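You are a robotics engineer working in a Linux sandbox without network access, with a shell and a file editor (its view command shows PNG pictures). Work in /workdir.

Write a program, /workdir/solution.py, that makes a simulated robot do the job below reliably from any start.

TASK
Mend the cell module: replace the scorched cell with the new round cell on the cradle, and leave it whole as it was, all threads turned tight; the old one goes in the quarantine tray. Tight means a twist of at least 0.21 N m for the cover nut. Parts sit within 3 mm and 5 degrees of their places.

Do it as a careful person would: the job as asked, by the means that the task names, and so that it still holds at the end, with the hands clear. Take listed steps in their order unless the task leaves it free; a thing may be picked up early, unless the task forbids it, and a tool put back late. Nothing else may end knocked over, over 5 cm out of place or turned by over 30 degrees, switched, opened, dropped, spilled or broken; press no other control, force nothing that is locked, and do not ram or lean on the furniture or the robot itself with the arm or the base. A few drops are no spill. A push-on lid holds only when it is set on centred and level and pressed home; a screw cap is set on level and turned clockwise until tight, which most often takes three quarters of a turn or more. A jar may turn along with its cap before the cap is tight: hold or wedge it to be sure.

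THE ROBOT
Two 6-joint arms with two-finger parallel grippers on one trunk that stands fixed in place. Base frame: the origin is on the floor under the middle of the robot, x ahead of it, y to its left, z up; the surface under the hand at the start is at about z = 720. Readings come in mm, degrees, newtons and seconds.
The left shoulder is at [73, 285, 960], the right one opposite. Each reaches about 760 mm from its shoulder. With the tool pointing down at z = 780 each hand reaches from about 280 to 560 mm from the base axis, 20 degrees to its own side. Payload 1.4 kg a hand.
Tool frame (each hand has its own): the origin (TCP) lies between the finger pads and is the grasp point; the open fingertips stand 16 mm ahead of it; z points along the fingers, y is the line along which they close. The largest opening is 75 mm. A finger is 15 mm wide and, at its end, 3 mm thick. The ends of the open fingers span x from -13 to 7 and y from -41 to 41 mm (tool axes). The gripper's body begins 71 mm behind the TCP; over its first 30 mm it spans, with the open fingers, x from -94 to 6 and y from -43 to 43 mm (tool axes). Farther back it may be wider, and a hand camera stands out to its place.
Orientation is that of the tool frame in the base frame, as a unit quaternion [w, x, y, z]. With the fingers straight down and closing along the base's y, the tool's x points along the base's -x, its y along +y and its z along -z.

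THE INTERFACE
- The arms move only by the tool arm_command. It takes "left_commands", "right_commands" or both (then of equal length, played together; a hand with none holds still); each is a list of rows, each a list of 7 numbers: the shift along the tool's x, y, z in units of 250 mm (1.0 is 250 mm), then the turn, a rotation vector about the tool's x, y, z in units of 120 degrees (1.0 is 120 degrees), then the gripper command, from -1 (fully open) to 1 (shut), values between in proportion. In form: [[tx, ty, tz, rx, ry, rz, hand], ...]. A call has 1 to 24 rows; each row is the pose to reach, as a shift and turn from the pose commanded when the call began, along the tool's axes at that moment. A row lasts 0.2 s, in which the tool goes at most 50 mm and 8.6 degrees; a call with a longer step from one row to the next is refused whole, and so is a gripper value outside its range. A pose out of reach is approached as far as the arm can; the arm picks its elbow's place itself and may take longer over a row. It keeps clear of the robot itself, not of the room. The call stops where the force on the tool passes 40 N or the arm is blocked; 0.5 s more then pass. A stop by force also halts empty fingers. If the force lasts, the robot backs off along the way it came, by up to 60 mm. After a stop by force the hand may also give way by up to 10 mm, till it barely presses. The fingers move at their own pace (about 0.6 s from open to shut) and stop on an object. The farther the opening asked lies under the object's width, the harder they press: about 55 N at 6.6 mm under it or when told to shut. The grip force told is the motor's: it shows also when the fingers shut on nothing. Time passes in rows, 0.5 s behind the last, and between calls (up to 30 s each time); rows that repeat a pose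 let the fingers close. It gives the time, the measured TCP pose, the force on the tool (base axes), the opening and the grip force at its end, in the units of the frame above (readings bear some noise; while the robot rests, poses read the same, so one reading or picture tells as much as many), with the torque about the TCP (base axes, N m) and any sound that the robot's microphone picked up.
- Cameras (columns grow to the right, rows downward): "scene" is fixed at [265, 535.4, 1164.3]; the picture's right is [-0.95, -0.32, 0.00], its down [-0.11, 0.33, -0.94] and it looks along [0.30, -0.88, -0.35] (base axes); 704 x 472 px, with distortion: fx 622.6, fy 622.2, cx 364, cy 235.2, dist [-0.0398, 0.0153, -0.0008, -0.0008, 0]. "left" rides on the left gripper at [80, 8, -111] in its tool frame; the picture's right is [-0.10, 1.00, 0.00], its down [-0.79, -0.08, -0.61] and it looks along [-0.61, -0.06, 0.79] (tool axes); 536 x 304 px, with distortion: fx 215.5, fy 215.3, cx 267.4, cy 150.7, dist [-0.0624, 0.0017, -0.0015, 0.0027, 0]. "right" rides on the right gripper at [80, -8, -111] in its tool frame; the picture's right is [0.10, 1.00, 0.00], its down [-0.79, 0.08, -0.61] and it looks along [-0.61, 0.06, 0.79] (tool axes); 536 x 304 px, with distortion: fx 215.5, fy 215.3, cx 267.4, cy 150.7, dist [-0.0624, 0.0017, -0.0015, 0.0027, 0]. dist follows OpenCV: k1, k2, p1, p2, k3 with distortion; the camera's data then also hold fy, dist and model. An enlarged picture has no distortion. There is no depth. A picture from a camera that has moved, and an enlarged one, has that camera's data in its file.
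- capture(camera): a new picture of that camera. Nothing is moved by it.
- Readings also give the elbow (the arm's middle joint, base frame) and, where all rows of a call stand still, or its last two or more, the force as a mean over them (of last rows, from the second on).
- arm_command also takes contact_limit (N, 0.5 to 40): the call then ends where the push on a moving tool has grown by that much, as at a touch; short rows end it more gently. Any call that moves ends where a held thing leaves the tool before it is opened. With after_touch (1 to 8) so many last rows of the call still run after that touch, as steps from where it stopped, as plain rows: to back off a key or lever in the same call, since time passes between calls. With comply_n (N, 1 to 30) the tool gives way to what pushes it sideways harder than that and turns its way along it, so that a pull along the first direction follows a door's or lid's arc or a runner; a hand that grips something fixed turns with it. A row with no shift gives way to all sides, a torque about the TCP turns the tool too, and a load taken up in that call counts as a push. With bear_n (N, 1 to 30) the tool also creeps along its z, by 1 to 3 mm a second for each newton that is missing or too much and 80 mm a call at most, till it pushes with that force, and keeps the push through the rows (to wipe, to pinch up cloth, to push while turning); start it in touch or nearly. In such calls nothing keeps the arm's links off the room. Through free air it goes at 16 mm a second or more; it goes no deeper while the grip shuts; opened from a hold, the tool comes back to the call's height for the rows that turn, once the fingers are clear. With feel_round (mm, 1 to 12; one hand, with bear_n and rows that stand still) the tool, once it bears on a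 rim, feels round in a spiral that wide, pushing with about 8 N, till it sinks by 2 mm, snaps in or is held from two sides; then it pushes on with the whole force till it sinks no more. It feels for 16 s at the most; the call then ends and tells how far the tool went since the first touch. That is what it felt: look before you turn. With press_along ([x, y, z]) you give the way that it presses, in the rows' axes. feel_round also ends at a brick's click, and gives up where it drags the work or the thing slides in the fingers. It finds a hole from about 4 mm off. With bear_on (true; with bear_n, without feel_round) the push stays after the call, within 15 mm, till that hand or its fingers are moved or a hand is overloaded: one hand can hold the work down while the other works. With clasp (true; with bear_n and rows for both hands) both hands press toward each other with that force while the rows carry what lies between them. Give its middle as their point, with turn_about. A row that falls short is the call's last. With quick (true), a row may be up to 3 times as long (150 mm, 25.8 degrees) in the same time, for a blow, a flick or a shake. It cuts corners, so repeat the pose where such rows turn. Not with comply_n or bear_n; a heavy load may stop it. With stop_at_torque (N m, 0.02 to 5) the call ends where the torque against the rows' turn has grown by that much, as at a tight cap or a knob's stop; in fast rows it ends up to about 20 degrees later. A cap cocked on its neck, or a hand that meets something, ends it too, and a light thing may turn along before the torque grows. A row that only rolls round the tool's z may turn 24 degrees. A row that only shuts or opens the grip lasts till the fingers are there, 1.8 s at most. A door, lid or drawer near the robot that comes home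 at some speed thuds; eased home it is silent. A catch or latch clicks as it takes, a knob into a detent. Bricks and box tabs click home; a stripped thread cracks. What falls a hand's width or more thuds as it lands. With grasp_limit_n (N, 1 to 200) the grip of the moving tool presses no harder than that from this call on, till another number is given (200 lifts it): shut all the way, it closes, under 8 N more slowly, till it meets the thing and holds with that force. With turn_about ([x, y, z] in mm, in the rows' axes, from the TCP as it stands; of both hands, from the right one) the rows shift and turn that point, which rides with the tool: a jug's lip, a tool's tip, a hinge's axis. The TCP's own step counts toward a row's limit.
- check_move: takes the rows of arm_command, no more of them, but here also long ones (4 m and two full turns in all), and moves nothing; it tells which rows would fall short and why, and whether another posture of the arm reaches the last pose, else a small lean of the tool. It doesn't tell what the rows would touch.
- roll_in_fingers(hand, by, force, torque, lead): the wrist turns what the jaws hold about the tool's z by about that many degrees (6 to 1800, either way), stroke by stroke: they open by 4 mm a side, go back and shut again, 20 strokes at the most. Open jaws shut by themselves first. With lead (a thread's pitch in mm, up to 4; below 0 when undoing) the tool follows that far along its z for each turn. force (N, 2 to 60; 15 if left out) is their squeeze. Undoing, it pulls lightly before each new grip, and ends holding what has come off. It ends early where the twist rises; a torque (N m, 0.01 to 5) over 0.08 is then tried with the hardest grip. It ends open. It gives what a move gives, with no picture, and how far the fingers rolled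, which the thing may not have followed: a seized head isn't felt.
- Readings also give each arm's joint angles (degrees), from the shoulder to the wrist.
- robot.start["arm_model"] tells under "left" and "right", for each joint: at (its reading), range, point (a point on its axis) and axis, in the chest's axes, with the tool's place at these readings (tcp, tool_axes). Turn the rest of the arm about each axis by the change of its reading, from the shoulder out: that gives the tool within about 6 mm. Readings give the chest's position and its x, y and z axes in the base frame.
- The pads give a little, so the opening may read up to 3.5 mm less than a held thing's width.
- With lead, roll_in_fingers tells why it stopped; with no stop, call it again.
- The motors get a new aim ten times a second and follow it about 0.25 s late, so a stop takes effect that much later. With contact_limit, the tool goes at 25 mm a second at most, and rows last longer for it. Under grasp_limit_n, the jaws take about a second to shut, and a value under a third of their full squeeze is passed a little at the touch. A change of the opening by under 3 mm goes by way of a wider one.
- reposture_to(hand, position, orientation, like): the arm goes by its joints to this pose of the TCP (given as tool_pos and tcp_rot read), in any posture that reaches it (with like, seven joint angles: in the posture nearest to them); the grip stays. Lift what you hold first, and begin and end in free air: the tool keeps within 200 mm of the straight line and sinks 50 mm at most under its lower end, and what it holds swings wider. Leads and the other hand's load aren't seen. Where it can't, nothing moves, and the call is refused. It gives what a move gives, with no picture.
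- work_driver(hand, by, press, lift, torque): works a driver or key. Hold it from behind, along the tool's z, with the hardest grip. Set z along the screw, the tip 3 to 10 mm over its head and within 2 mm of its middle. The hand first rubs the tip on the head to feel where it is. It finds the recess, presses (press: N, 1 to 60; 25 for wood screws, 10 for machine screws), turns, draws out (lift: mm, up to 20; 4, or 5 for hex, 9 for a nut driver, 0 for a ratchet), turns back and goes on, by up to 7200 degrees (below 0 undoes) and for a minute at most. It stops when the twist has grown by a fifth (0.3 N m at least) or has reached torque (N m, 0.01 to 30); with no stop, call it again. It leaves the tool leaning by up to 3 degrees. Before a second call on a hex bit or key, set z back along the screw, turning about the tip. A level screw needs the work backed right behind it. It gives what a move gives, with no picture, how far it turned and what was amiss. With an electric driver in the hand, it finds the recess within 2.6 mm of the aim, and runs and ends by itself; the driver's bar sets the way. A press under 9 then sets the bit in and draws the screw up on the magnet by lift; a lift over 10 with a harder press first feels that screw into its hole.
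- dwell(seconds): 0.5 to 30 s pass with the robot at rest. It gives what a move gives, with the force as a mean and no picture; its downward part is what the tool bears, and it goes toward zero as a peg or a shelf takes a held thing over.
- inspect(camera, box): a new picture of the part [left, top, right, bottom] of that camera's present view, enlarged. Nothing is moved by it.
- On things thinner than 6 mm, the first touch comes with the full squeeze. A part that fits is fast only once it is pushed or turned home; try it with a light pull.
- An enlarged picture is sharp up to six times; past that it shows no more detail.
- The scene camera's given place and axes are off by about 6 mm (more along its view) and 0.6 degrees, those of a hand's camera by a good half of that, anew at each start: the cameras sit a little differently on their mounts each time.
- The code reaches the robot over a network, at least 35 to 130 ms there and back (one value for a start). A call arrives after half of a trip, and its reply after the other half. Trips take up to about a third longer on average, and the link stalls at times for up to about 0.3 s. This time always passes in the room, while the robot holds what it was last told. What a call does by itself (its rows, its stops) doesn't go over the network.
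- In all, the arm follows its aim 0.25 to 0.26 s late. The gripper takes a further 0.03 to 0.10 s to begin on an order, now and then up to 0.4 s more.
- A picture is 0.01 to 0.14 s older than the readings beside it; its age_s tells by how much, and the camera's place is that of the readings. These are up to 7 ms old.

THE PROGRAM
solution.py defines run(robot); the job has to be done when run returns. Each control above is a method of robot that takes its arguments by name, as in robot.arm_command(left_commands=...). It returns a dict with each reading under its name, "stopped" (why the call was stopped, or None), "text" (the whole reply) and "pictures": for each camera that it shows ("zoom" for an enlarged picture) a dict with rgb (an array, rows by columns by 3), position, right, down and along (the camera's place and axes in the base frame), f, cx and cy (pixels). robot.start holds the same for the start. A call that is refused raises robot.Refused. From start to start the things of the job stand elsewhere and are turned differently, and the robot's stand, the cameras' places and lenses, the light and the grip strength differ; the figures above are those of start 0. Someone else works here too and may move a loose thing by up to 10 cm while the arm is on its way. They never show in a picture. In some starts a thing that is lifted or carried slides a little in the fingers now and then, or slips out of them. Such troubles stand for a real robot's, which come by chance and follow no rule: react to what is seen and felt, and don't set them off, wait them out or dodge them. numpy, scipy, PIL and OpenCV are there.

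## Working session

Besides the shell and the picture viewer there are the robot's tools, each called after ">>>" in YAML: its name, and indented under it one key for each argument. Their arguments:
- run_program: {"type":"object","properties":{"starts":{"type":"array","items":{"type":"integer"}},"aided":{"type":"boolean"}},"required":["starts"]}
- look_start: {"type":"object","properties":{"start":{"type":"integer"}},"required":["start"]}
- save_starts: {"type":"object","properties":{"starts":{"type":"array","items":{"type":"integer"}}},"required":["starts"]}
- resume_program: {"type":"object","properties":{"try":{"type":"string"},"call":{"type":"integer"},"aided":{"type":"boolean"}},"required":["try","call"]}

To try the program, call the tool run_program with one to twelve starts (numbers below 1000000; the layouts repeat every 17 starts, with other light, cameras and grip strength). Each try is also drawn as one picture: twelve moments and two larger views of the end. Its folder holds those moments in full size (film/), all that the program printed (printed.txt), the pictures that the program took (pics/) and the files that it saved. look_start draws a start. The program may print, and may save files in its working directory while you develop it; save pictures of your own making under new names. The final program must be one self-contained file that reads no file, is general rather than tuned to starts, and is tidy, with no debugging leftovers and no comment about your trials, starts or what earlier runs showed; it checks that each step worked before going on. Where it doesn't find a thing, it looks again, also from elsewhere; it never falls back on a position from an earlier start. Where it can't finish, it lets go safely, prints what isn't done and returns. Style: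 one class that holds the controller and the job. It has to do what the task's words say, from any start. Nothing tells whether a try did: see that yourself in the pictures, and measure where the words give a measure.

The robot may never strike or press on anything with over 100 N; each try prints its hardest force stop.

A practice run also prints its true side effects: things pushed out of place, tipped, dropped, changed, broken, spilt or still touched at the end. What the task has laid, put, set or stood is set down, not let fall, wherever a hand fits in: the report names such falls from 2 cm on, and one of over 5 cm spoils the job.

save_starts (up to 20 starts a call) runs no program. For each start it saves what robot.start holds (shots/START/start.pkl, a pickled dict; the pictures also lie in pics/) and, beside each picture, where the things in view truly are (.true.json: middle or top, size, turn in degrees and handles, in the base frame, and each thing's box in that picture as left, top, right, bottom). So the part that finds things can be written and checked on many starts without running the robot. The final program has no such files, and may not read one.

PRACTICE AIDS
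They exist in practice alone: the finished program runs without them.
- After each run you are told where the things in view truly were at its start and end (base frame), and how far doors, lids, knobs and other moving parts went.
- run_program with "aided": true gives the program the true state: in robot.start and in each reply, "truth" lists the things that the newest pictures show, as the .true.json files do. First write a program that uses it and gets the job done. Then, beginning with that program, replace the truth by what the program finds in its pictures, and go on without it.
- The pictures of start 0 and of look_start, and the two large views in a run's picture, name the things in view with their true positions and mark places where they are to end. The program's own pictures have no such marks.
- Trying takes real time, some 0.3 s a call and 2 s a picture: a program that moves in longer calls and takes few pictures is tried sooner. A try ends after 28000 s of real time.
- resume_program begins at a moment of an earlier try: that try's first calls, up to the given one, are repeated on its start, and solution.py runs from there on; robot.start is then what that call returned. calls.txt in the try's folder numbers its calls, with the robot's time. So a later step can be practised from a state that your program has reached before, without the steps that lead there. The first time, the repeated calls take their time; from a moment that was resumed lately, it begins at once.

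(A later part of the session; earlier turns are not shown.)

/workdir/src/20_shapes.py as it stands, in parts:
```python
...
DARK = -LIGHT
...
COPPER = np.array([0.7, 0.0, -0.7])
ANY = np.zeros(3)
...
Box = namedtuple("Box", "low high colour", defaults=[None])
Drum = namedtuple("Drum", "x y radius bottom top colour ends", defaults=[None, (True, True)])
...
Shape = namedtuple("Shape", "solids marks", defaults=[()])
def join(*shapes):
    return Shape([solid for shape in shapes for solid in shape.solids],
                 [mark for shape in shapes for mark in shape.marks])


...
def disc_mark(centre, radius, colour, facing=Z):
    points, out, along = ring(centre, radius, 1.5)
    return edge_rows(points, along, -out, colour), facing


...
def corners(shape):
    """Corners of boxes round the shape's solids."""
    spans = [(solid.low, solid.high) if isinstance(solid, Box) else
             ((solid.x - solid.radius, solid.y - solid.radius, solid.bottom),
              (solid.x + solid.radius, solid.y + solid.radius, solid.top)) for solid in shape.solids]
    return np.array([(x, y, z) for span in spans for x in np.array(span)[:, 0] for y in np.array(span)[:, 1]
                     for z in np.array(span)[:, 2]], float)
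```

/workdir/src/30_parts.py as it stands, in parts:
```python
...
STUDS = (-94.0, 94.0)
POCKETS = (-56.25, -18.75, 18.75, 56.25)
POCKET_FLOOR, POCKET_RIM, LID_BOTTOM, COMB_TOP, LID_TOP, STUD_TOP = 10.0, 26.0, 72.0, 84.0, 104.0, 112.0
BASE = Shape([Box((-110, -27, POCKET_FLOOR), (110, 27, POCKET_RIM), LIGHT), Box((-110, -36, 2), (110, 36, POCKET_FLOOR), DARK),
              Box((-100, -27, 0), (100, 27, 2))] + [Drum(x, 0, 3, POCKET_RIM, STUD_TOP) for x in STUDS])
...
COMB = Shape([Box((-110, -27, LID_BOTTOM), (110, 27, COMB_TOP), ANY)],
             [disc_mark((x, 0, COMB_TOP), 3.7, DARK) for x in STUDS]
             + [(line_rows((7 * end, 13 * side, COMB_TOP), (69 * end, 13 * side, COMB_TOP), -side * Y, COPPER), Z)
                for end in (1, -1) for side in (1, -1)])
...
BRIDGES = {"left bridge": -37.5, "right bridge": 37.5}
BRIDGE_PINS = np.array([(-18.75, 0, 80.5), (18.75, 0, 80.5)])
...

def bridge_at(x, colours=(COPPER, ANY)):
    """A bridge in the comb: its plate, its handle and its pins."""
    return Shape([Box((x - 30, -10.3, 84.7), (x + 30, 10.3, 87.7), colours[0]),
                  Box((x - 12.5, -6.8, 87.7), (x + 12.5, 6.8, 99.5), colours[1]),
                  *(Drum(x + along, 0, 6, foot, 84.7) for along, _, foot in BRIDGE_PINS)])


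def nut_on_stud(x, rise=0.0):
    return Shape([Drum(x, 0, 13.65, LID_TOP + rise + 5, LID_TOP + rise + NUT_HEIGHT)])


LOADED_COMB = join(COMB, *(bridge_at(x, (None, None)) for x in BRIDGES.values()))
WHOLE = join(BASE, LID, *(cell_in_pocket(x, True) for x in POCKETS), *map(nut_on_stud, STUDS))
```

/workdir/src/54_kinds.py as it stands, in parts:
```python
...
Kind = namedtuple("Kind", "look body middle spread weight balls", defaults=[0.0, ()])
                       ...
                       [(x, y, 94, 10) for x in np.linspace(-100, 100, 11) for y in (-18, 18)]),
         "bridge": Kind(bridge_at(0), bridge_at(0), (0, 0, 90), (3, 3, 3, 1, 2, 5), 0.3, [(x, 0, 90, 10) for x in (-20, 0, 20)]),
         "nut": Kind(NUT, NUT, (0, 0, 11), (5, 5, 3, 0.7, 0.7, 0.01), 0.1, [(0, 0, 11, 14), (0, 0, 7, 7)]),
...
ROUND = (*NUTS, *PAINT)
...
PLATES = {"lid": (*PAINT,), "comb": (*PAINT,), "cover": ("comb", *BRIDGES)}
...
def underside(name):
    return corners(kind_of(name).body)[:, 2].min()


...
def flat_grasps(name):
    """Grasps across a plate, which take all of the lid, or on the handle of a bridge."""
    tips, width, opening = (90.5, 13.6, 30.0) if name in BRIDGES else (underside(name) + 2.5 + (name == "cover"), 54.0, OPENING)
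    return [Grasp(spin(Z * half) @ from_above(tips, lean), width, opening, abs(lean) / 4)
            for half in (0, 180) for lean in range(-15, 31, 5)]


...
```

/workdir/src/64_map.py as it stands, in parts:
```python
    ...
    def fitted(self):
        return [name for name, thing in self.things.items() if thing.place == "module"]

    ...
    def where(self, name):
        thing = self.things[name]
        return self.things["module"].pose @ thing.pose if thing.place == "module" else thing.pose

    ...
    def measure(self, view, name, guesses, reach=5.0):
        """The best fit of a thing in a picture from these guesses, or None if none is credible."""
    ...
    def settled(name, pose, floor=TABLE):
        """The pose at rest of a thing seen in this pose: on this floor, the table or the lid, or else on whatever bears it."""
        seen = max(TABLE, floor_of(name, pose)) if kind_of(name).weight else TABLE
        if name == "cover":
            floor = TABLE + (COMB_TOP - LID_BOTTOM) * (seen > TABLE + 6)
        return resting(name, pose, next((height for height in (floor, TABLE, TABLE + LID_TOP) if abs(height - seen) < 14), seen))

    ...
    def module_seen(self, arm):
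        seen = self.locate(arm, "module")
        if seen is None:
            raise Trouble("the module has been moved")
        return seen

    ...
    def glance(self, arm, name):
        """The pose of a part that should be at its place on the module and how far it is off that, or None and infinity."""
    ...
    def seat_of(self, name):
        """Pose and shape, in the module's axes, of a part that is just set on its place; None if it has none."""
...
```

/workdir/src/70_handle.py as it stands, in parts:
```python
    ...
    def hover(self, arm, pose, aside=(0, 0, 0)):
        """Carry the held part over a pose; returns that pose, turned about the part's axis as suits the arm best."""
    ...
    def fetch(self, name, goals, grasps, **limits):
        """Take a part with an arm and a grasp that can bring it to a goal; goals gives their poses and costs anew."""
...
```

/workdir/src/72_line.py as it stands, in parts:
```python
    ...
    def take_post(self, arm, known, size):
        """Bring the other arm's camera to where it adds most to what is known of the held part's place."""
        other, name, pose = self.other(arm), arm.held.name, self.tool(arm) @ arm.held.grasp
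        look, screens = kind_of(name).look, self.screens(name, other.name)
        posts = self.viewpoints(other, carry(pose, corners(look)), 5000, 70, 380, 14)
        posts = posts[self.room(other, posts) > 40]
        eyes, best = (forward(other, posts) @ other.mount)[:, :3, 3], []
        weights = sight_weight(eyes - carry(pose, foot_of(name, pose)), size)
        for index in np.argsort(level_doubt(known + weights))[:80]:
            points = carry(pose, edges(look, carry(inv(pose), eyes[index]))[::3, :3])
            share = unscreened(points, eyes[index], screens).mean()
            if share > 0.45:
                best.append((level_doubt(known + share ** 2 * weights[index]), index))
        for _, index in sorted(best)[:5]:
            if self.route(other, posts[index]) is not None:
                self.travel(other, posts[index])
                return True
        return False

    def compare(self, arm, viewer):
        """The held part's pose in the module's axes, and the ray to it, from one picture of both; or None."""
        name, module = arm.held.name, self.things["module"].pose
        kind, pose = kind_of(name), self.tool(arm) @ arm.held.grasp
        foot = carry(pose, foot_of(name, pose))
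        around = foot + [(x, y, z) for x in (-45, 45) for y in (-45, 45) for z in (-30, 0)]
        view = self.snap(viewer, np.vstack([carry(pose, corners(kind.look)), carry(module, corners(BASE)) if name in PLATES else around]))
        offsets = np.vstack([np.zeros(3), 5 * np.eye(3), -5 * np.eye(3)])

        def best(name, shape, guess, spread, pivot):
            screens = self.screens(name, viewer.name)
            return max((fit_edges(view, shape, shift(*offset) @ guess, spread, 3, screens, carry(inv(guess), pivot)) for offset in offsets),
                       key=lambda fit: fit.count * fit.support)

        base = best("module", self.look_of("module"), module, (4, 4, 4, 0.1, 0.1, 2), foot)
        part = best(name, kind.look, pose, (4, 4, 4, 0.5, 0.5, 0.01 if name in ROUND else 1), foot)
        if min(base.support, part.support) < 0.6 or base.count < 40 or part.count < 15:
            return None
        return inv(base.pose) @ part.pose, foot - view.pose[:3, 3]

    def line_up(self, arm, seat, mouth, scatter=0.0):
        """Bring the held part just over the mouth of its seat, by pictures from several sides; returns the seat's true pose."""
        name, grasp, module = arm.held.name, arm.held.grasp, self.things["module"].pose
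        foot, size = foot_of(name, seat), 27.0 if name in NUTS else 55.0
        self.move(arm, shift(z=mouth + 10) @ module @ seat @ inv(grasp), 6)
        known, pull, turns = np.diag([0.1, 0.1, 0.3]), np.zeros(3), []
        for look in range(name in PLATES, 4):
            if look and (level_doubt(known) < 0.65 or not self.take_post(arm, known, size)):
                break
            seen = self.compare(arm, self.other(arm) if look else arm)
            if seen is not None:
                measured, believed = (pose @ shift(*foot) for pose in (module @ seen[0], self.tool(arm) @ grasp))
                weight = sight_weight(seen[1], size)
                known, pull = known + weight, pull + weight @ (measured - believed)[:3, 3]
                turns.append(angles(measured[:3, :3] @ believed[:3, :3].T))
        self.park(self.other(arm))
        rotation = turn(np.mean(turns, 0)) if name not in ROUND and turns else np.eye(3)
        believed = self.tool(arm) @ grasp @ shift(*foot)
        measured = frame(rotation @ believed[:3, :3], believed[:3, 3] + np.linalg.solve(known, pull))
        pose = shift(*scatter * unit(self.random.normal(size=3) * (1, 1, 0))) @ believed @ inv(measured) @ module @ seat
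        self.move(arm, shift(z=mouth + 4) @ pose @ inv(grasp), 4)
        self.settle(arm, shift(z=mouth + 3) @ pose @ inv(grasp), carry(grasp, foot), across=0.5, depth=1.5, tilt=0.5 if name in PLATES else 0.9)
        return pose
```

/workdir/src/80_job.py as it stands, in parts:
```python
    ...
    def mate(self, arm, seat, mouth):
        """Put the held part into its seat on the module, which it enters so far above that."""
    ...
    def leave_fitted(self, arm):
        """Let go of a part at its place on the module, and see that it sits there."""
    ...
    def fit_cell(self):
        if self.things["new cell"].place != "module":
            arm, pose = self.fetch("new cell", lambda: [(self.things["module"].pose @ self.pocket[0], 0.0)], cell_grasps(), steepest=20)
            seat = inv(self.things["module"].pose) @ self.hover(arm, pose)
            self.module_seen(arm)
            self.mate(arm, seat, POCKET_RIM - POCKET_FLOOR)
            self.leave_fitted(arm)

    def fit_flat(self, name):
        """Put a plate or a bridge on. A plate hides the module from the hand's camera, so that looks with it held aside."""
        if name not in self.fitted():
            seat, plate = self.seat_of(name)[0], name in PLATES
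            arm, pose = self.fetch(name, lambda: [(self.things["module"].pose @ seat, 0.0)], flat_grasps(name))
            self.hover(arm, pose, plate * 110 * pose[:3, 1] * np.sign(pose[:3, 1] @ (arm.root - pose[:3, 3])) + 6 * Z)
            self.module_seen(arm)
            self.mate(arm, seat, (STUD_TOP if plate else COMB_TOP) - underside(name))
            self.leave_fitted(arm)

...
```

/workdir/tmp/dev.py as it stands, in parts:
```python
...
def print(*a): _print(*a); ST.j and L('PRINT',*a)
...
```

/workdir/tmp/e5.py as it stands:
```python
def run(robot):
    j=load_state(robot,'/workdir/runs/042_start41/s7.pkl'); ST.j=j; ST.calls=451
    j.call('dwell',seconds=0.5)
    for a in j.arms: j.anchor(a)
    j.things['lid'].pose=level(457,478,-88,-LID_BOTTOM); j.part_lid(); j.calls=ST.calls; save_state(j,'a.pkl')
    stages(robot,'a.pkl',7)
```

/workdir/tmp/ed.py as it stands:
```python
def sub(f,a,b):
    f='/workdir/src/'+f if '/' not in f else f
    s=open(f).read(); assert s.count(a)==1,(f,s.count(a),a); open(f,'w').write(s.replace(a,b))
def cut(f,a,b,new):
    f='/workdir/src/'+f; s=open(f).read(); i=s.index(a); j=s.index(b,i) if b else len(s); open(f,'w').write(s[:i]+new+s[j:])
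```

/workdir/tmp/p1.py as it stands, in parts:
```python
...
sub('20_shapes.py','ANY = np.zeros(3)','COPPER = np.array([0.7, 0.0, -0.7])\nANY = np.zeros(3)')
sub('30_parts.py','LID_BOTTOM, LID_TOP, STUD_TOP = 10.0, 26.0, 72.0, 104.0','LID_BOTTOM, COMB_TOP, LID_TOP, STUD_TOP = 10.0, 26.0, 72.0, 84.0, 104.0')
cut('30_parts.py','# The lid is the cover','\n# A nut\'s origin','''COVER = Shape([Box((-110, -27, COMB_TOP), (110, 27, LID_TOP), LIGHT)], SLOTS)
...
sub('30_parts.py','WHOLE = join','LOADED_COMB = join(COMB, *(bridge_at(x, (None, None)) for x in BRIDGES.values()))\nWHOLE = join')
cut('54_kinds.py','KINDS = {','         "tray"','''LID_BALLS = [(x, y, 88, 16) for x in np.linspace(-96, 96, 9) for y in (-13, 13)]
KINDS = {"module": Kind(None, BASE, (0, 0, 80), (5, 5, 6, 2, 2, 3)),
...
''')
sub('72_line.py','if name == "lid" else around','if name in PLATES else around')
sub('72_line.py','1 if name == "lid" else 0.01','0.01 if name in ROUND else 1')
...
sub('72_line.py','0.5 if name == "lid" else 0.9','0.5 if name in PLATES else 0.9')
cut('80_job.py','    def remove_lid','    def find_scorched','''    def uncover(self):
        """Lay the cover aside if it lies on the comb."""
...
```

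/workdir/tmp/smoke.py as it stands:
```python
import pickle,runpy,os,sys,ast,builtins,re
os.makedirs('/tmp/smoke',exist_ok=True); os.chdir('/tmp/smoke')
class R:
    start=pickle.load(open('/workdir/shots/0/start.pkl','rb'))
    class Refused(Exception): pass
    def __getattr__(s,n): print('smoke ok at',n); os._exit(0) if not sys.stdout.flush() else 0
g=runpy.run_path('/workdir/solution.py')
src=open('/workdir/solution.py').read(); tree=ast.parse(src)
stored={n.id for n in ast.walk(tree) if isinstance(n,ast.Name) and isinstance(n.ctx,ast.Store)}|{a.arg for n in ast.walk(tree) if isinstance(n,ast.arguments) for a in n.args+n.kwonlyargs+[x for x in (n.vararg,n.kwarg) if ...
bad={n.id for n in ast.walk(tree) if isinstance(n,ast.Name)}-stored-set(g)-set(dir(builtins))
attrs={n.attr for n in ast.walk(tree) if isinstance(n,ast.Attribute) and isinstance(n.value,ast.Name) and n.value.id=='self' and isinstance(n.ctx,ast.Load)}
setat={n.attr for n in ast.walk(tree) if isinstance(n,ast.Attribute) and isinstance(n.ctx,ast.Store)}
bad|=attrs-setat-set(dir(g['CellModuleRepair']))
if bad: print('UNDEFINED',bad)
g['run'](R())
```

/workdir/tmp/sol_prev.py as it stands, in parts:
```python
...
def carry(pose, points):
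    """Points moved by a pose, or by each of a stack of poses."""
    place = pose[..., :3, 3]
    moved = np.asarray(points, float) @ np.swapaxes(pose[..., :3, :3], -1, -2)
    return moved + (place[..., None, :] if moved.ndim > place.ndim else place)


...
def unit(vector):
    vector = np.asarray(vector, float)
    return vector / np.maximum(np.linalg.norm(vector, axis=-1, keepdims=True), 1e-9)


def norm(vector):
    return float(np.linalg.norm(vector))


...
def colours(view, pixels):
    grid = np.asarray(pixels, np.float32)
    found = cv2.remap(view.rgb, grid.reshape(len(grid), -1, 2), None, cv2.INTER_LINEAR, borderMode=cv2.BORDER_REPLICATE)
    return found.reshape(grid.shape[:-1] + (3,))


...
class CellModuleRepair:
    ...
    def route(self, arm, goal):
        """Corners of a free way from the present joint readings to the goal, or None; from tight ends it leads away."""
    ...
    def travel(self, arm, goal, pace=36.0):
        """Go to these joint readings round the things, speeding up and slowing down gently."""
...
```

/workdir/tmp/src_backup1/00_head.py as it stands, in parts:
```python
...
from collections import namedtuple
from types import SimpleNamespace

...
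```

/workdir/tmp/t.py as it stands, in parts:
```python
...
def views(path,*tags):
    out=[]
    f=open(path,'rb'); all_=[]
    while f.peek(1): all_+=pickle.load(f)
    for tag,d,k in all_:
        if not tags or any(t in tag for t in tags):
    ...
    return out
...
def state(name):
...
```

View /workdir/tmp/m.png

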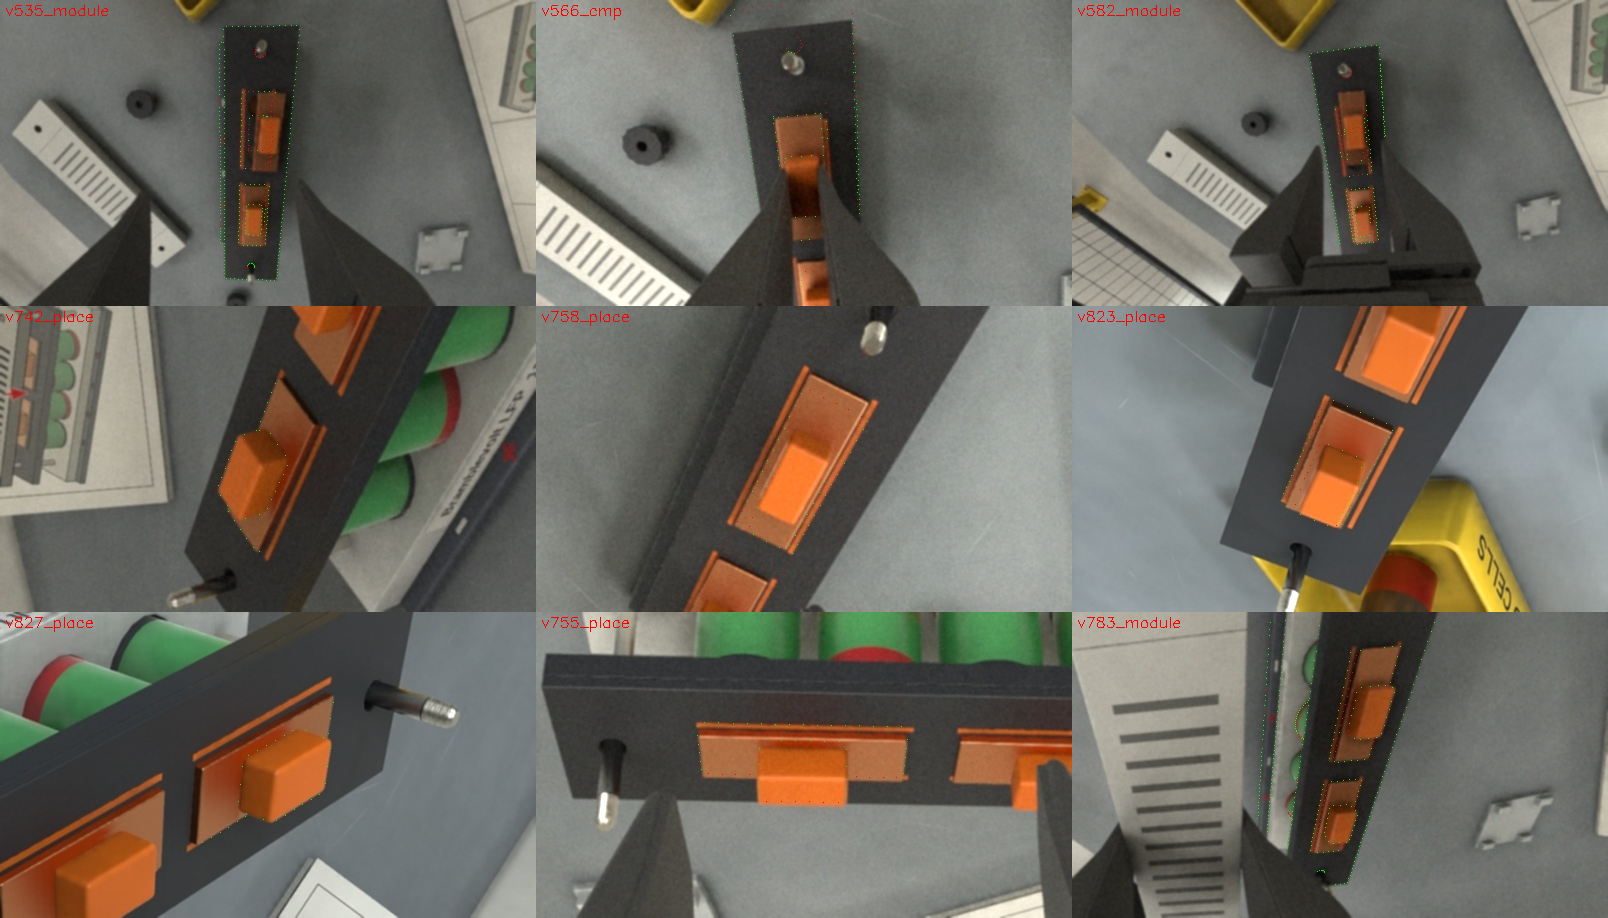

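```bash
cd /workdir; cat > tmp/p2.py <<'E'
import sys; sys.path.insert(0,'tmp')
from ed import *
sub('30_parts.py','''[disc_mark((x, 0, COMB_TOP), 3.7, DARK) for x in STUDS]
             +''','''[disc_mark((x, 0, COMB_TOP), 7.7, DARK) for x in POCKETS]
             +''')
cut('30_parts.py','def bridge_at','def nut_on_stud','''def bridge_at(x, colours=(None, None)):
    """A bridge in the comb: the top of its plate, its handle and its pins."""
    return Shape([Box((x - 30, -10.2, 87.3), (x + 30, 10.2, 87.7), colours[0]),
                  Box((x - 12.5, -6.8, 87.7), (x + 12.5, 6.8, 99.5), colours[1]),
                  *(Drum(x + along, 0, 8.5, foot, 87.3) for along, _, foot in BRIDGE_PINS)])


''')
cut('30_parts.py','LOADED_COMB =','WHOLE =','''BRIDGE = bridge_at(0, (COPPER, ANY))
LOADED_COMB = join(COMB, *map(bridge_at, BRIDGES.values()), Shape([], [disc_mark((x, 0, COMB_TOP), 3.7, DARK) for x in STUDS]))
''')
sub('54_kinds.py','Kind(bridge_at(0), bridge_at(0),','Kind(BRIDGE, BRIDGE,')
sub('72_line.py','carry(module, corners(BASE)) if name in PLATES else around','around if name in ROUND else carry(module, corners(BASE))')
sub('72_line.py','range(name in PLATES, 4)','range(name not in ROUND, 4)')
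sub('72_line.py','''            if self.route(other, posts[index]) is not None:
                self.travel(other, posts[index])
                return True
''','''            with suppress(Trouble):
                self.travel(other, posts[index])
                return True
''')
cut('80_job.py','        """Put a plate or a bridge on','            self.leave_fitted(arm)\n\n    def check_bridge','''        """Put a plate or a bridge on. It hides the module from the hand's camera, so that looks first with it held aside."""
        if name not in self.fitted():
            seat = self.seat_of(name)[0]
            arm, pose = self.fetch(name, lambda: [(self.things["module"].pose @ seat, 0.0)], flat_grasps(name))
            self.hover(arm, pose, 110 * pose[:3, 1] * np.sign(pose[:3, 1] @ (arm.root - pose[:3, 3])) + 6 * Z)
            self.module_seen(arm)
            self.mate(arm, seat, (STUD_TOP if name in PLATES else COMB_TOP) - underside(name))
''')
sub('00_head.py','from types','from contextlib import suppress\nfrom types')
E
python3 tmp/p2.py; cat src/00_head.py; ./build.sh tmp/e5.py; cat > tmp/b6.py <<'E'
import sys; sys.path.insert(0,'tmp')
from t import *
V=views('runs/053_start41/views.pkl')
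j=state('053_start41/s8'); j.things.pop('cover')
j.things['comb'].shape=COMB
for n,x in BRIDGES.items(): j.things[n].shape=bridge_at(x)
M0=j.things['module'].pose
for a,v in zip(V,V[1:]):
    n=int(a.tag.split()[0])
    if 'module' in a.tag and 532<n<860:
        f=j.measure(a,'module',[a.k['pose']]); s='%s %s'%(a.tag,f and '%.2f %d %s'%(f.support,f.count,f.pose[:3,3].round(1)))
        if f and 'place' in v.tag and abs(v.k['pose'][0,3]-M0[0,3])>10:
            name='left bridge' if v.k['pose'][0,3]>M0[0,3] else 'right bridge'
            j.things['module'].pose=j.settled('module',f.pose); E=j.where(name); j.snap=lambda *a:v
            P,off=j.glance(None,name)
            if P is not None:
                d=carry(P,BRIDGE_PINS)-carry(f.pose@j.things[name].pose,BRIDGE_PINS); r=unit(P[:3,3]+85*Z-v.pose[:3,3])
                s+=' %s along %s across %s'%(name[0],(d@r).round(1),np.linalg.norm(d-np.outer(d@r,r),axis=1).round(1))
            else: s+=' none'
        print(s)
E
python3 tmp/b6.py
```

```text
"""Replace the scorched cell of the cell module with the new one from the cradle."""
from collections import namedtuple
from contextlib import suppress
from types import SimpleNamespace

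import cv2
import numpy as np
from scipy.optimize import least_squares
from scipy.spatial.transform import Rotation

X, Y, Z = np.eye(3)
Trouble = RuntimeError
smoke ok at dwell
535 module 0.91 228 [535.  153.8 717.6] l along [-9.5 -8. ] across [10.1  8.8]
539 module 0.84 390 [537.8 157.1 719.8] l along [-5.7 -6.9] across [8.8 7.5]
543 module 0.78 308 [537.8 159.4 721.4] l along [-5.5 -5.5] across [9.2 8. ]
547 module 0.95 275 [536.8 157.8 718.3] l along [-4.1 -4.6] across [9.8 8.4]
564 module None
582 module 0.91 126 [533.9 155.6 721. ]
697 module 0.81 404 [537.9 154.7 720.3]
701 module 0.86 420 [537.1 156.7 719.1] l along [-2.4 -3. ] across [12.2 12.1]
721 module 0.91 105 [535.7 156.4 718.3]
734 module 0.99 140 [534.6 154.7 720.4] l along [-2.3 -0.9] across [1.2 1. ]
737 module 0.96 275 [538.4 155.8 717.9] l along [-4.6 -5.3] across [0.4 0.4]
741 module 0.88 344 [537.5 160.3 718.8] l along [-6.4 -5.7] across [1.2 1.9]
745 module 0.84 248 [538.7 158.3 720.8] l along [-1.3 -1.1] across [1.4 0.6]
749 module 0.80 229 [536.7 154.3 719.2] l along [-6.3 -7.2] across [0.7 0.6]
754 module 0.83 436 [536.9 154.3 720.4] r along [-2.9 -3.5] across [1.8 1.9]
757 module 0.80 295 [537.7 157.4 718.4] r along [-21.4 -21.1] across [6.5 6.4]
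761 module 0.87 246 [540.1 160.8 718.7] r along [0.7 0.6] across [0.8 0.7]
765 module 0.87 396 [537.5 159.2 719.3] r along [-7.7 -9.3] across [1.4 0.9]
783 module 0.86 249 [535.8 154.9 719.6]
809 module 0.85 346 [536.1 154.3 718.8]
814 module 0.88 307 [536.  153.5 718.4] l along [-4.2 -4.5] across [1.3 0.9]
818 module 0.83 392 [537.6 157.8 719.6] l along [-3.8 -3.1] across [0.9 0.8]
822 module 0.82 313 [538.1 157.7 721.1] l along [-12.4 -11.8] across [1.8 1.5]
826 module 0.88 334 [537.4 154.9 719.3] l along [-6.6 -6.2] across [0.8 1.4]
830 module 0.84 440 [536.4 155.7 719.7] r along [-1.8 -2.1] across [1.8 1.9]
833 module 0.77 275 [536.3 159.1 718.6] r along [-4.3 -4. ] across [0.9 1.2]
837 module 0.84 276 [538.8 159.  721.6] r along [-6.8 -6.8] across [1.1 1.9]
841 module 0.83 374 [537.8 156.1 719.7] r along [-7.9 -9.3] across [1.2 0.8]
859 module 0.89 253 [535.4 154.8 719.4]
```

```bash
cd /workdir; ls; wc -l src/*; ls runs | tail -20; cat build.sh; ls tmp | head -100
```

```text
__pycache__
build.sh
log.txt
m.png
old
pics
runs
shots
solution.py
src
start0
tmp
v000_place.jpg
views.pkl
    12 src/00_head.py
    82 src/10_geom.py
   136 src/20_shapes.py
    76 src/30_parts.py
   147 src/40_kin.py
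   178 src/50_vision.py
   148 src/52_find.py
   131 src/54_kinds.py
   176 src/60_control.py
   158 src/62_plan.py
   348 src/64_map.py
    69 src/66_choose.py
   153 src/70_handle.py
    65 src/72_line.py
   202 src/75_nuts.py
   259 src/80_job.py
     4 src/99_run.py
  2344 total
045_start54
046_start34
047_start34
048_start34
049_start34
050_start34
051_start55
051_start56
051_start57
051_start58
051_start59
051_start60
051_start61
051_start62
051_start63
051_start64
051_start65
051_start66
052_start56
053_start41
#!/bin/bash
# ./build.sh [experiment file]: with an argument adds dev helpers
cd /workdir
if [ -n "$1" ]; then cat $(ls src/*.py | grep -v 99_) tmp/dev.py $1 > solution.py; else cat src/*.py > solution.py; fi
python3 -m py_compile solution.py
python3 tmp/smoke.py
a.py
a.txt
att.py
b.py
b.txt
b1.py
b2.py
b3.py
b4.py
b5.py
b6.py
c.py
cal2.pkl
dev.py
e.py
e2.py
e3.py
e4.py
e5.py
ed.py
exp1.py
f1.py
f2.py
f3.py
fk.py
ik.py
kin.py
lay.py
lg.sh
lib0.py
lid.py
log.txt
ls.py
m.png
m2.png
mont.py
ov.py
ov.sh
ov0.png
ov1.png
ov2.png
p1.py
p2.py
p3.py
parts0.py
plot.py
r.py
s0.pkl
s1.pkl
s1.py
s2.pkl
s4.pkl
s5.pkl
s6.pkl
sl.py
sl2.py
slotfind.py
smoke.py
sol_prev.py
sol_prev.res
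solution.res
src_backup1
t.py
t2.py
t20.py
t21.py
t22.py
t23.py
t24.py
t3.py
t30.py
t31.py
t32.py
t4.py
t5.py
t6.py
t7.py
t8.py
t9.py
tq.py
vw.py
```

```bash
cd /workdir; cat src/00_head.py src/10_geom.py src/20_shapes.py src/30_parts.py
```

```text
"""Replace the scorched cell of the cell module with the new one from the cradle."""
from collections import namedtuple
from contextlib import suppress
from types import SimpleNamespace

import cv2
import numpy as np
from scipy.optimize import least_squares
from scipy.spatial.transform import Rotation

X, Y, Z = np.eye(3)
Trouble = RuntimeError


# ---------------------------------------------------------------- rigid motions (mm, degrees)

def turn(vector):
    """Rotation matrix of a rotation vector in degrees."""
    return cv2.Rodrigues(np.radians(np.asarray(vector, float)))[0]


def angles(rotation):
    """Rotation vector in degrees of a rotation matrix."""
    return np.degrees(Rotation.from_matrix(rotation).as_rotvec())


def frame(rotation=None, place=(0, 0, 0)):
    pose = np.eye(4)
    if rotation is not None:
        pose[:3, :3] = rotation
    pose[:3, 3] = place
    return pose


def shift(x=0.0, y=0.0, z=0.0):
    return frame(None, (x, y, z))


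def spin(vector):
    return frame(turn(vector))


def twist(six):
    """Pose from a shift and a rotation vector."""
    return frame(turn(six[3:]), six[:3])


def untwist(pose):
    return np.r_[pose[:3, 3], angles(pose[:3, :3])]


def inv(pose):
    return np.linalg.inv(pose)


def carry(pose, points):
    """Points moved by a pose, or by each of a stack of poses."""
    place = pose[..., :3, 3]
    moved = np.asarray(points, float) @ np.swapaxes(pose[..., :3, :3], -1, -2)
    return moved + (place[..., None, :] if moved.ndim > place.ndim else place)


def blend(first, second, share):
    """The pose that lies a share of the way from one pose to another."""
    rotation = first[:3, :3] @ turn(share * angles(first[:3, :3].T @ second[:3, :3]))
    return frame(rotation, first[:3, 3] + share * (second[:3, 3] - first[:3, 3]))


def apart(first, second):
    """Distance and angle between two poses."""
    six = untwist(inv(first) @ second)
    return norm(six[:3]), norm(six[3:])


def unit(vector):
    vector = np.asarray(vector, float)
    return vector / np.maximum(np.linalg.norm(vector, axis=-1, keepdims=True), 1e-9)


def norm(vector):
    return float(np.linalg.norm(vector))


def heading(vector):
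    return float(np.degrees(np.arctan2(vector[1], vector[0])))


def wrap(degrees):
    return (degrees + 180.0) % 360.0 - 180.0


def between(first, second):
    """Angle between two directions."""
    return float(np.degrees(np.arccos(np.clip(unit(first) @ unit(second), -1, 1))))


# ---------------------------------------------------------------- shapes and their edges

# How the inner side of an edge differs in colour from its outer side.
LIGHT = np.array([1.0, 1.0, 1.0]) / 3
DARK = -LIGHT
RED = np.array([0.7, -0.7, 0.0])
GREEN = np.array([-0.6, 0.9, -0.3])
YELLOW = np.array([0.5, 0.3, -0.8])
COPPER = np.array([0.7, 0.0, -0.7])
ANY = np.zeros(3)

# Solids without a colour hide and obstruct, but their outline is not looked for.
Box = namedtuple("Box", "low high colour", defaults=[None])
Drum = namedtuple("Drum", "x y radius bottom top colour ends", defaults=[None, (True, True)])
# A mark is a set of edge samples on a surface, with the way that the surface faces.
Shape = namedtuple("Shape", "solids marks", defaults=[()])


def join(*shapes):
    return Shape([solid for shape in shapes for solid in shape.solids],
                 [mark for shape in shapes for mark in shape.marks])


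def edge_rows(points, tangents, inward, colour):
    """Edge samples: place, direction, the way to the inner side and its colour."""
    return np.hstack([np.broadcast_to(part, points.shape) for part in (points, tangents, inward, colour)])


def line_rows(start, end, inward, colour, pitch=4.0):
    start, end = np.asarray(start, float), np.asarray(end, float)
    count = max(1, int(norm(end - start) / pitch))
    share = (np.arange(count)[:, None] + 0.5) / count
    return edge_rows(start + share * (end - start), unit(end - start), inward, colour)


def ring(centre, radius, pitch=2.0):
    """Points, outward directions and tangents of a level circle."""
    angle = np.linspace(0, 2 * np.pi, max(16, int(2 * np.pi * radius / pitch)), endpoint=False)
    out = np.c_[np.cos(angle), np.sin(angle), 0 * angle]
    return np.asarray(centre, float) + radius * out, out, np.cross(Z, out)


def disc_mark(centre, radius, colour, facing=Z):
    points, out, along = ring(centre, radius, 1.5)
    return edge_rows(points, along, -out, colour), facing


def band_mark(centre, radius, colour_above):
    points, out, along = ring(centre, radius)
    return edge_rows(points, along, Z, colour_above), out


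def box_outline(box, eye):
    rows, ends = [], np.array([box.low, box.high], float)
    seen = np.array([eye < ends[0], eye > ends[1]])
    for side, axis in np.argwhere(seen):
        for end, other in np.argwhere(~seen):
            if other != axis:
                line = ends.copy()
                line[:, axis], line[:, other] = ends[side, axis], ends[end, other]
                rows.append(line_rows(*line, np.eye(3)[other] * (1 - 2 * end), box.colour))
    return rows


def drum_outline(drum, eye):
    rows, axis = [], np.array([drum.x, drum.y, 0.0])
    toward = (eye - axis) * (1, 1, 0)
    if norm(toward) > drum.radius:
        for sign in (1, -1):
            out = turn(Z * sign * np.degrees(np.arccos(drum.radius / norm(toward)))) @ unit(toward)
            foot = axis + drum.radius * out
            rows.append(line_rows(foot + Z * drum.bottom, foot + Z * drum.top, -out, drum.colour, 2.0))
    for wanted, height, up in zip(drum.ends, (drum.bottom, drum.top), (-1, 1)):
        if wanted:
            points, out, along = ring(axis + Z * height, drum.radius)
            wall_seen = ((eye - points) * out).sum(1) > 0
            if up * (eye[2] - height) > 0:
                rows.append(edge_rows(points, along, -out, drum.colour)[~wall_seen])
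            else:
                rows.append(edge_rows(points, along, -up * Z, drum.colour)[wall_seen])
    return rows


def hidden(shape, eye, points, margin):
    """Which points the shape, grown by the margin, hides from the eye."""
    way = points - eye
    way[np.abs(way) < 1e-9] = 1e-9
    result = np.zeros(points.shape[:-1], bool)
    for solid in shape.solids:
        if isinstance(solid, Box):
            first = (np.subtract(solid.low, margin) - eye) / way
            second = (np.add(solid.high, margin) - eye) / way
            near, far = np.minimum(first, second).max(-1), np.maximum(first, second).min(-1)
        else:
            start = eye[:2] - (solid.x, solid.y)
            square = (way[..., :2] ** 2).sum(-1)
            middle = -(way[..., :2] @ start) / square
            half = np.sqrt(np.maximum(middle ** 2 - (start @ start - (solid.radius + margin) ** 2) / square, 0))
            first, second = ((height - eye[2]) / way[..., 2] for height in (solid.bottom - margin, solid.top + margin))
            near = np.maximum(middle - half, np.minimum(first, second))
            far = np.minimum(middle + half, np.maximum(first, second))
        result |= (near < far) & (far > 0) & (near < 1)
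    return result


def distance(shape, points):
    """Distance of points from the shape, below zero inside it."""
    result = np.full(points.shape[:-1], np.inf)
    for solid in shape.solids:
        if isinstance(solid, Box):
            outside = np.maximum(solid.low - points, points - solid.high)
        else:
            outside = np.stack([np.hypot(points[..., 0] - solid.x, points[..., 1] - solid.y) - solid.radius,
                                np.maximum(solid.bottom - points[..., 2], points[..., 2] - solid.top)], -1)
        result = np.minimum(result, np.linalg.norm(np.maximum(outside, 0), axis=-1) + np.minimum(outside.max(-1), 0))
    return result


def edges(shape, eye):
    """The edge samples of the shape that the eye sees."""
    rows = [part for solid in shape.solids if solid.colour is not None
            for part in (box_outline if isinstance(solid, Box) else drum_outline)(solid, eye)]
    rows += [part[(unit(eye - part[:, :3]) * facing).sum(1) > 0.2] for part, facing in shape.marks]
    rows = np.vstack(rows + [np.zeros((0, 12))])
    return rows[~hidden(shape, eye, rows[:, :3] + unit(eye - rows[:, :3]) * 1.5, -0.2)]


def corners(shape):
    """Corners of boxes round the shape's solids."""
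    spans = [(solid.low, solid.high) if isinstance(solid, Box) else
             ((solid.x - solid.radius, solid.y - solid.radius, solid.bottom),
              (solid.x + solid.radius, solid.y + solid.radius, solid.top)) for solid in shape.solids]
    return np.array([(x, y, z) for span in spans for x in np.array(span)[:, 0] for y in np.array(span)[:, 1]
                     for z in np.array(span)[:, 2]], float)


# ---------------------------------------------------------------- the parts

TABLE = 720.0
TRUNK = Shape([Box((-200, -400, 0), (165, 400, 900))])

# The module's parts share one frame: its origin lies on the table under the middle, x runs along the row of cells.
STUDS = (-94.0, 94.0)
POCKETS = (-56.25, -18.75, 18.75, 56.25)
POCKET_FLOOR, POCKET_RIM, LID_BOTTOM, COMB_TOP, LID_TOP, STUD_TOP = 10.0, 26.0, 72.0, 84.0, 104.0, 112.0
BASE = Shape([Box((-110, -27, POCKET_FLOOR), (110, 27, POCKET_RIM), LIGHT), Box((-110, -36, 2), (110, 36, POCKET_FLOOR), DARK),
              Box((-100, -27, 0), (100, 27, 2))] + [Drum(x, 0, 3, POCKET_RIM, STUD_TOP) for x in STUDS])
SLOT_PITCH = 10.0
SLOTS = [(line_rows(start, end, inward, DARK, 8), Z) for x in np.arange(-6, 7) * SLOT_PITCH for side in (1, -1)
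         for start, end, inward in (((x + 1.6 * side, -17, 104.2), (x + 1.6 * side, 17, 104.2), -side * X),
                                    ((x - 1, 18 * side, 104.2), (x + 1, 18 * side, 104.2), -side * Y))]
COVER = Shape([Box((-110, -27, COMB_TOP), (110, 27, LID_TOP), LIGHT)], SLOTS)
COMB = Shape([Box((-110, -27, LID_BOTTOM), (110, 27, COMB_TOP), ANY)],
             [disc_mark((x, 0, COMB_TOP), 7.7, DARK) for x in POCKETS]
             + [(line_rows((7 * end, 13 * side, COMB_TOP), (69 * end, 13 * side, COMB_TOP), -side * Y, COPPER), Z)
                for end in (1, -1) for side in (1, -1)])
# The lid is the cover on the comb, with the two bridges between them; they are handled as one unless they come apart.
LID = join(COVER, Shape([COMB.solids[0]._replace(colour=DARK)]))
BRIDGES = {"left bridge": -37.5, "right bridge": 37.5}
BRIDGE_PINS = np.array([(-18.75, 0, 80.5), (18.75, 0, 80.5)])

# A nut's origin is the middle of its foot.
NUT_HEIGHT, PITCH, THREAD = 18.0, 1.0, 6.0
TIGHT = 0.21
NUT = Shape([Drum(0, 0, 13.65, 5, NUT_HEIGHT, ANY), Drum(0, 0, 7.9, 0, 5, ANY, (True, False))],
            [disc_mark((0, 0, NUT_HEIGHT), 3.6, DARK), disc_mark((0, 0, 0), 3, DARK, -Z), disc_mark((0, 0, 0), 7.9, ANY, -Z)])

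# A cell's origin is its middle, z points to its red end.
CELL = Shape([Drum(0, 0, 15.9, -33.8, 33.8, ANY), Drum(0, 0, 6, -35, 35)],
             [band_mark((0, 0, 13), 16, RED), band_mark((0, 0, -17), 16, LIGHT),
              disc_mark((0, 0, -35), 8.5, ANY, -Z), disc_mark((0, 0, 35), 6.5, ANY)])
CRADLE_AXIS = 21.0
CRADLE = Shape([Box((-30, -26, 0), (30, 26, 5))]
               + [Box((x - 4, y - 5, 5), (x + 4, y + 5, 12.5)) for x in (-22, 22) for y in (-18, 18)])

TRAY_FLOOR = 4.0
TRAY_OUTLINE = Shape([Box((-65, -50, 0), (65, 50, 35), YELLOW)])
TRAY = Shape([Box((-65, -50, 0), (65, 50, TRAY_FLOOR))] + [Box((x - 2, -50, 0), (x + 2, 50, 35)) for x in (-63, 63)]
             + [Box((-65, y - 2, 0), (65, y + 2, 35)) for y in (-48, 48)])

# The instruction board's origin is the middle of its lower edge; z runs up its face, which leans back.
BOARD_LEAN = 29.0
BOARD_FACE = Shape([Box((-210, 0, 0), (210, 2, 297), LIGHT)])
BOARD = Shape([Box((-213, -3, -60), (213, 120, 300))])


def cell_in_pocket(x, red_up):
    """The part of a seated cell that stands out of its pocket."""
    return Shape([Drum(x, 0, 15.9, POCKET_RIM, 78.8, ANY, (False, True))],
                 [disc_mark((x, 0, 80), 6.5 if red_up else 8.5, ANY)])


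def pocket_rim(x):
    return Shape([], [disc_mark((x, 0, POCKET_RIM), 16.75, DARK)])


def bridge_at(x, colours=(None, None)):
    """A bridge in the comb: the top of its plate, its handle and its pins."""
    return Shape([Box((x - 30, -10.2, 87.3), (x + 30, 10.2, 87.7), colours[0]),
                  Box((x - 12.5, -6.8, 87.7), (x + 12.5, 6.8, 99.5), colours[1]),
                  *(Drum(x + along, 0, 8.5, foot, 87.3) for along, _, foot in BRIDGE_PINS)])


def nut_on_stud(x, rise=0.0):
    return Shape([Drum(x, 0, 13.65, LID_TOP + rise + 5, LID_TOP + rise + NUT_HEIGHT)])


BRIDGE = bridge_at(0, (COPPER, ANY))
LOADED_COMB = join(COMB, *map(bridge_at, BRIDGES.values()), Shape([], [disc_mark((x, 0, COMB_TOP), 3.7, DARK) for x in STUDS]))
WHOLE = join(BASE, LID, *(cell_in_pocket(x, True) for x in POCKETS), *map(nut_on_stud, STUDS))
```

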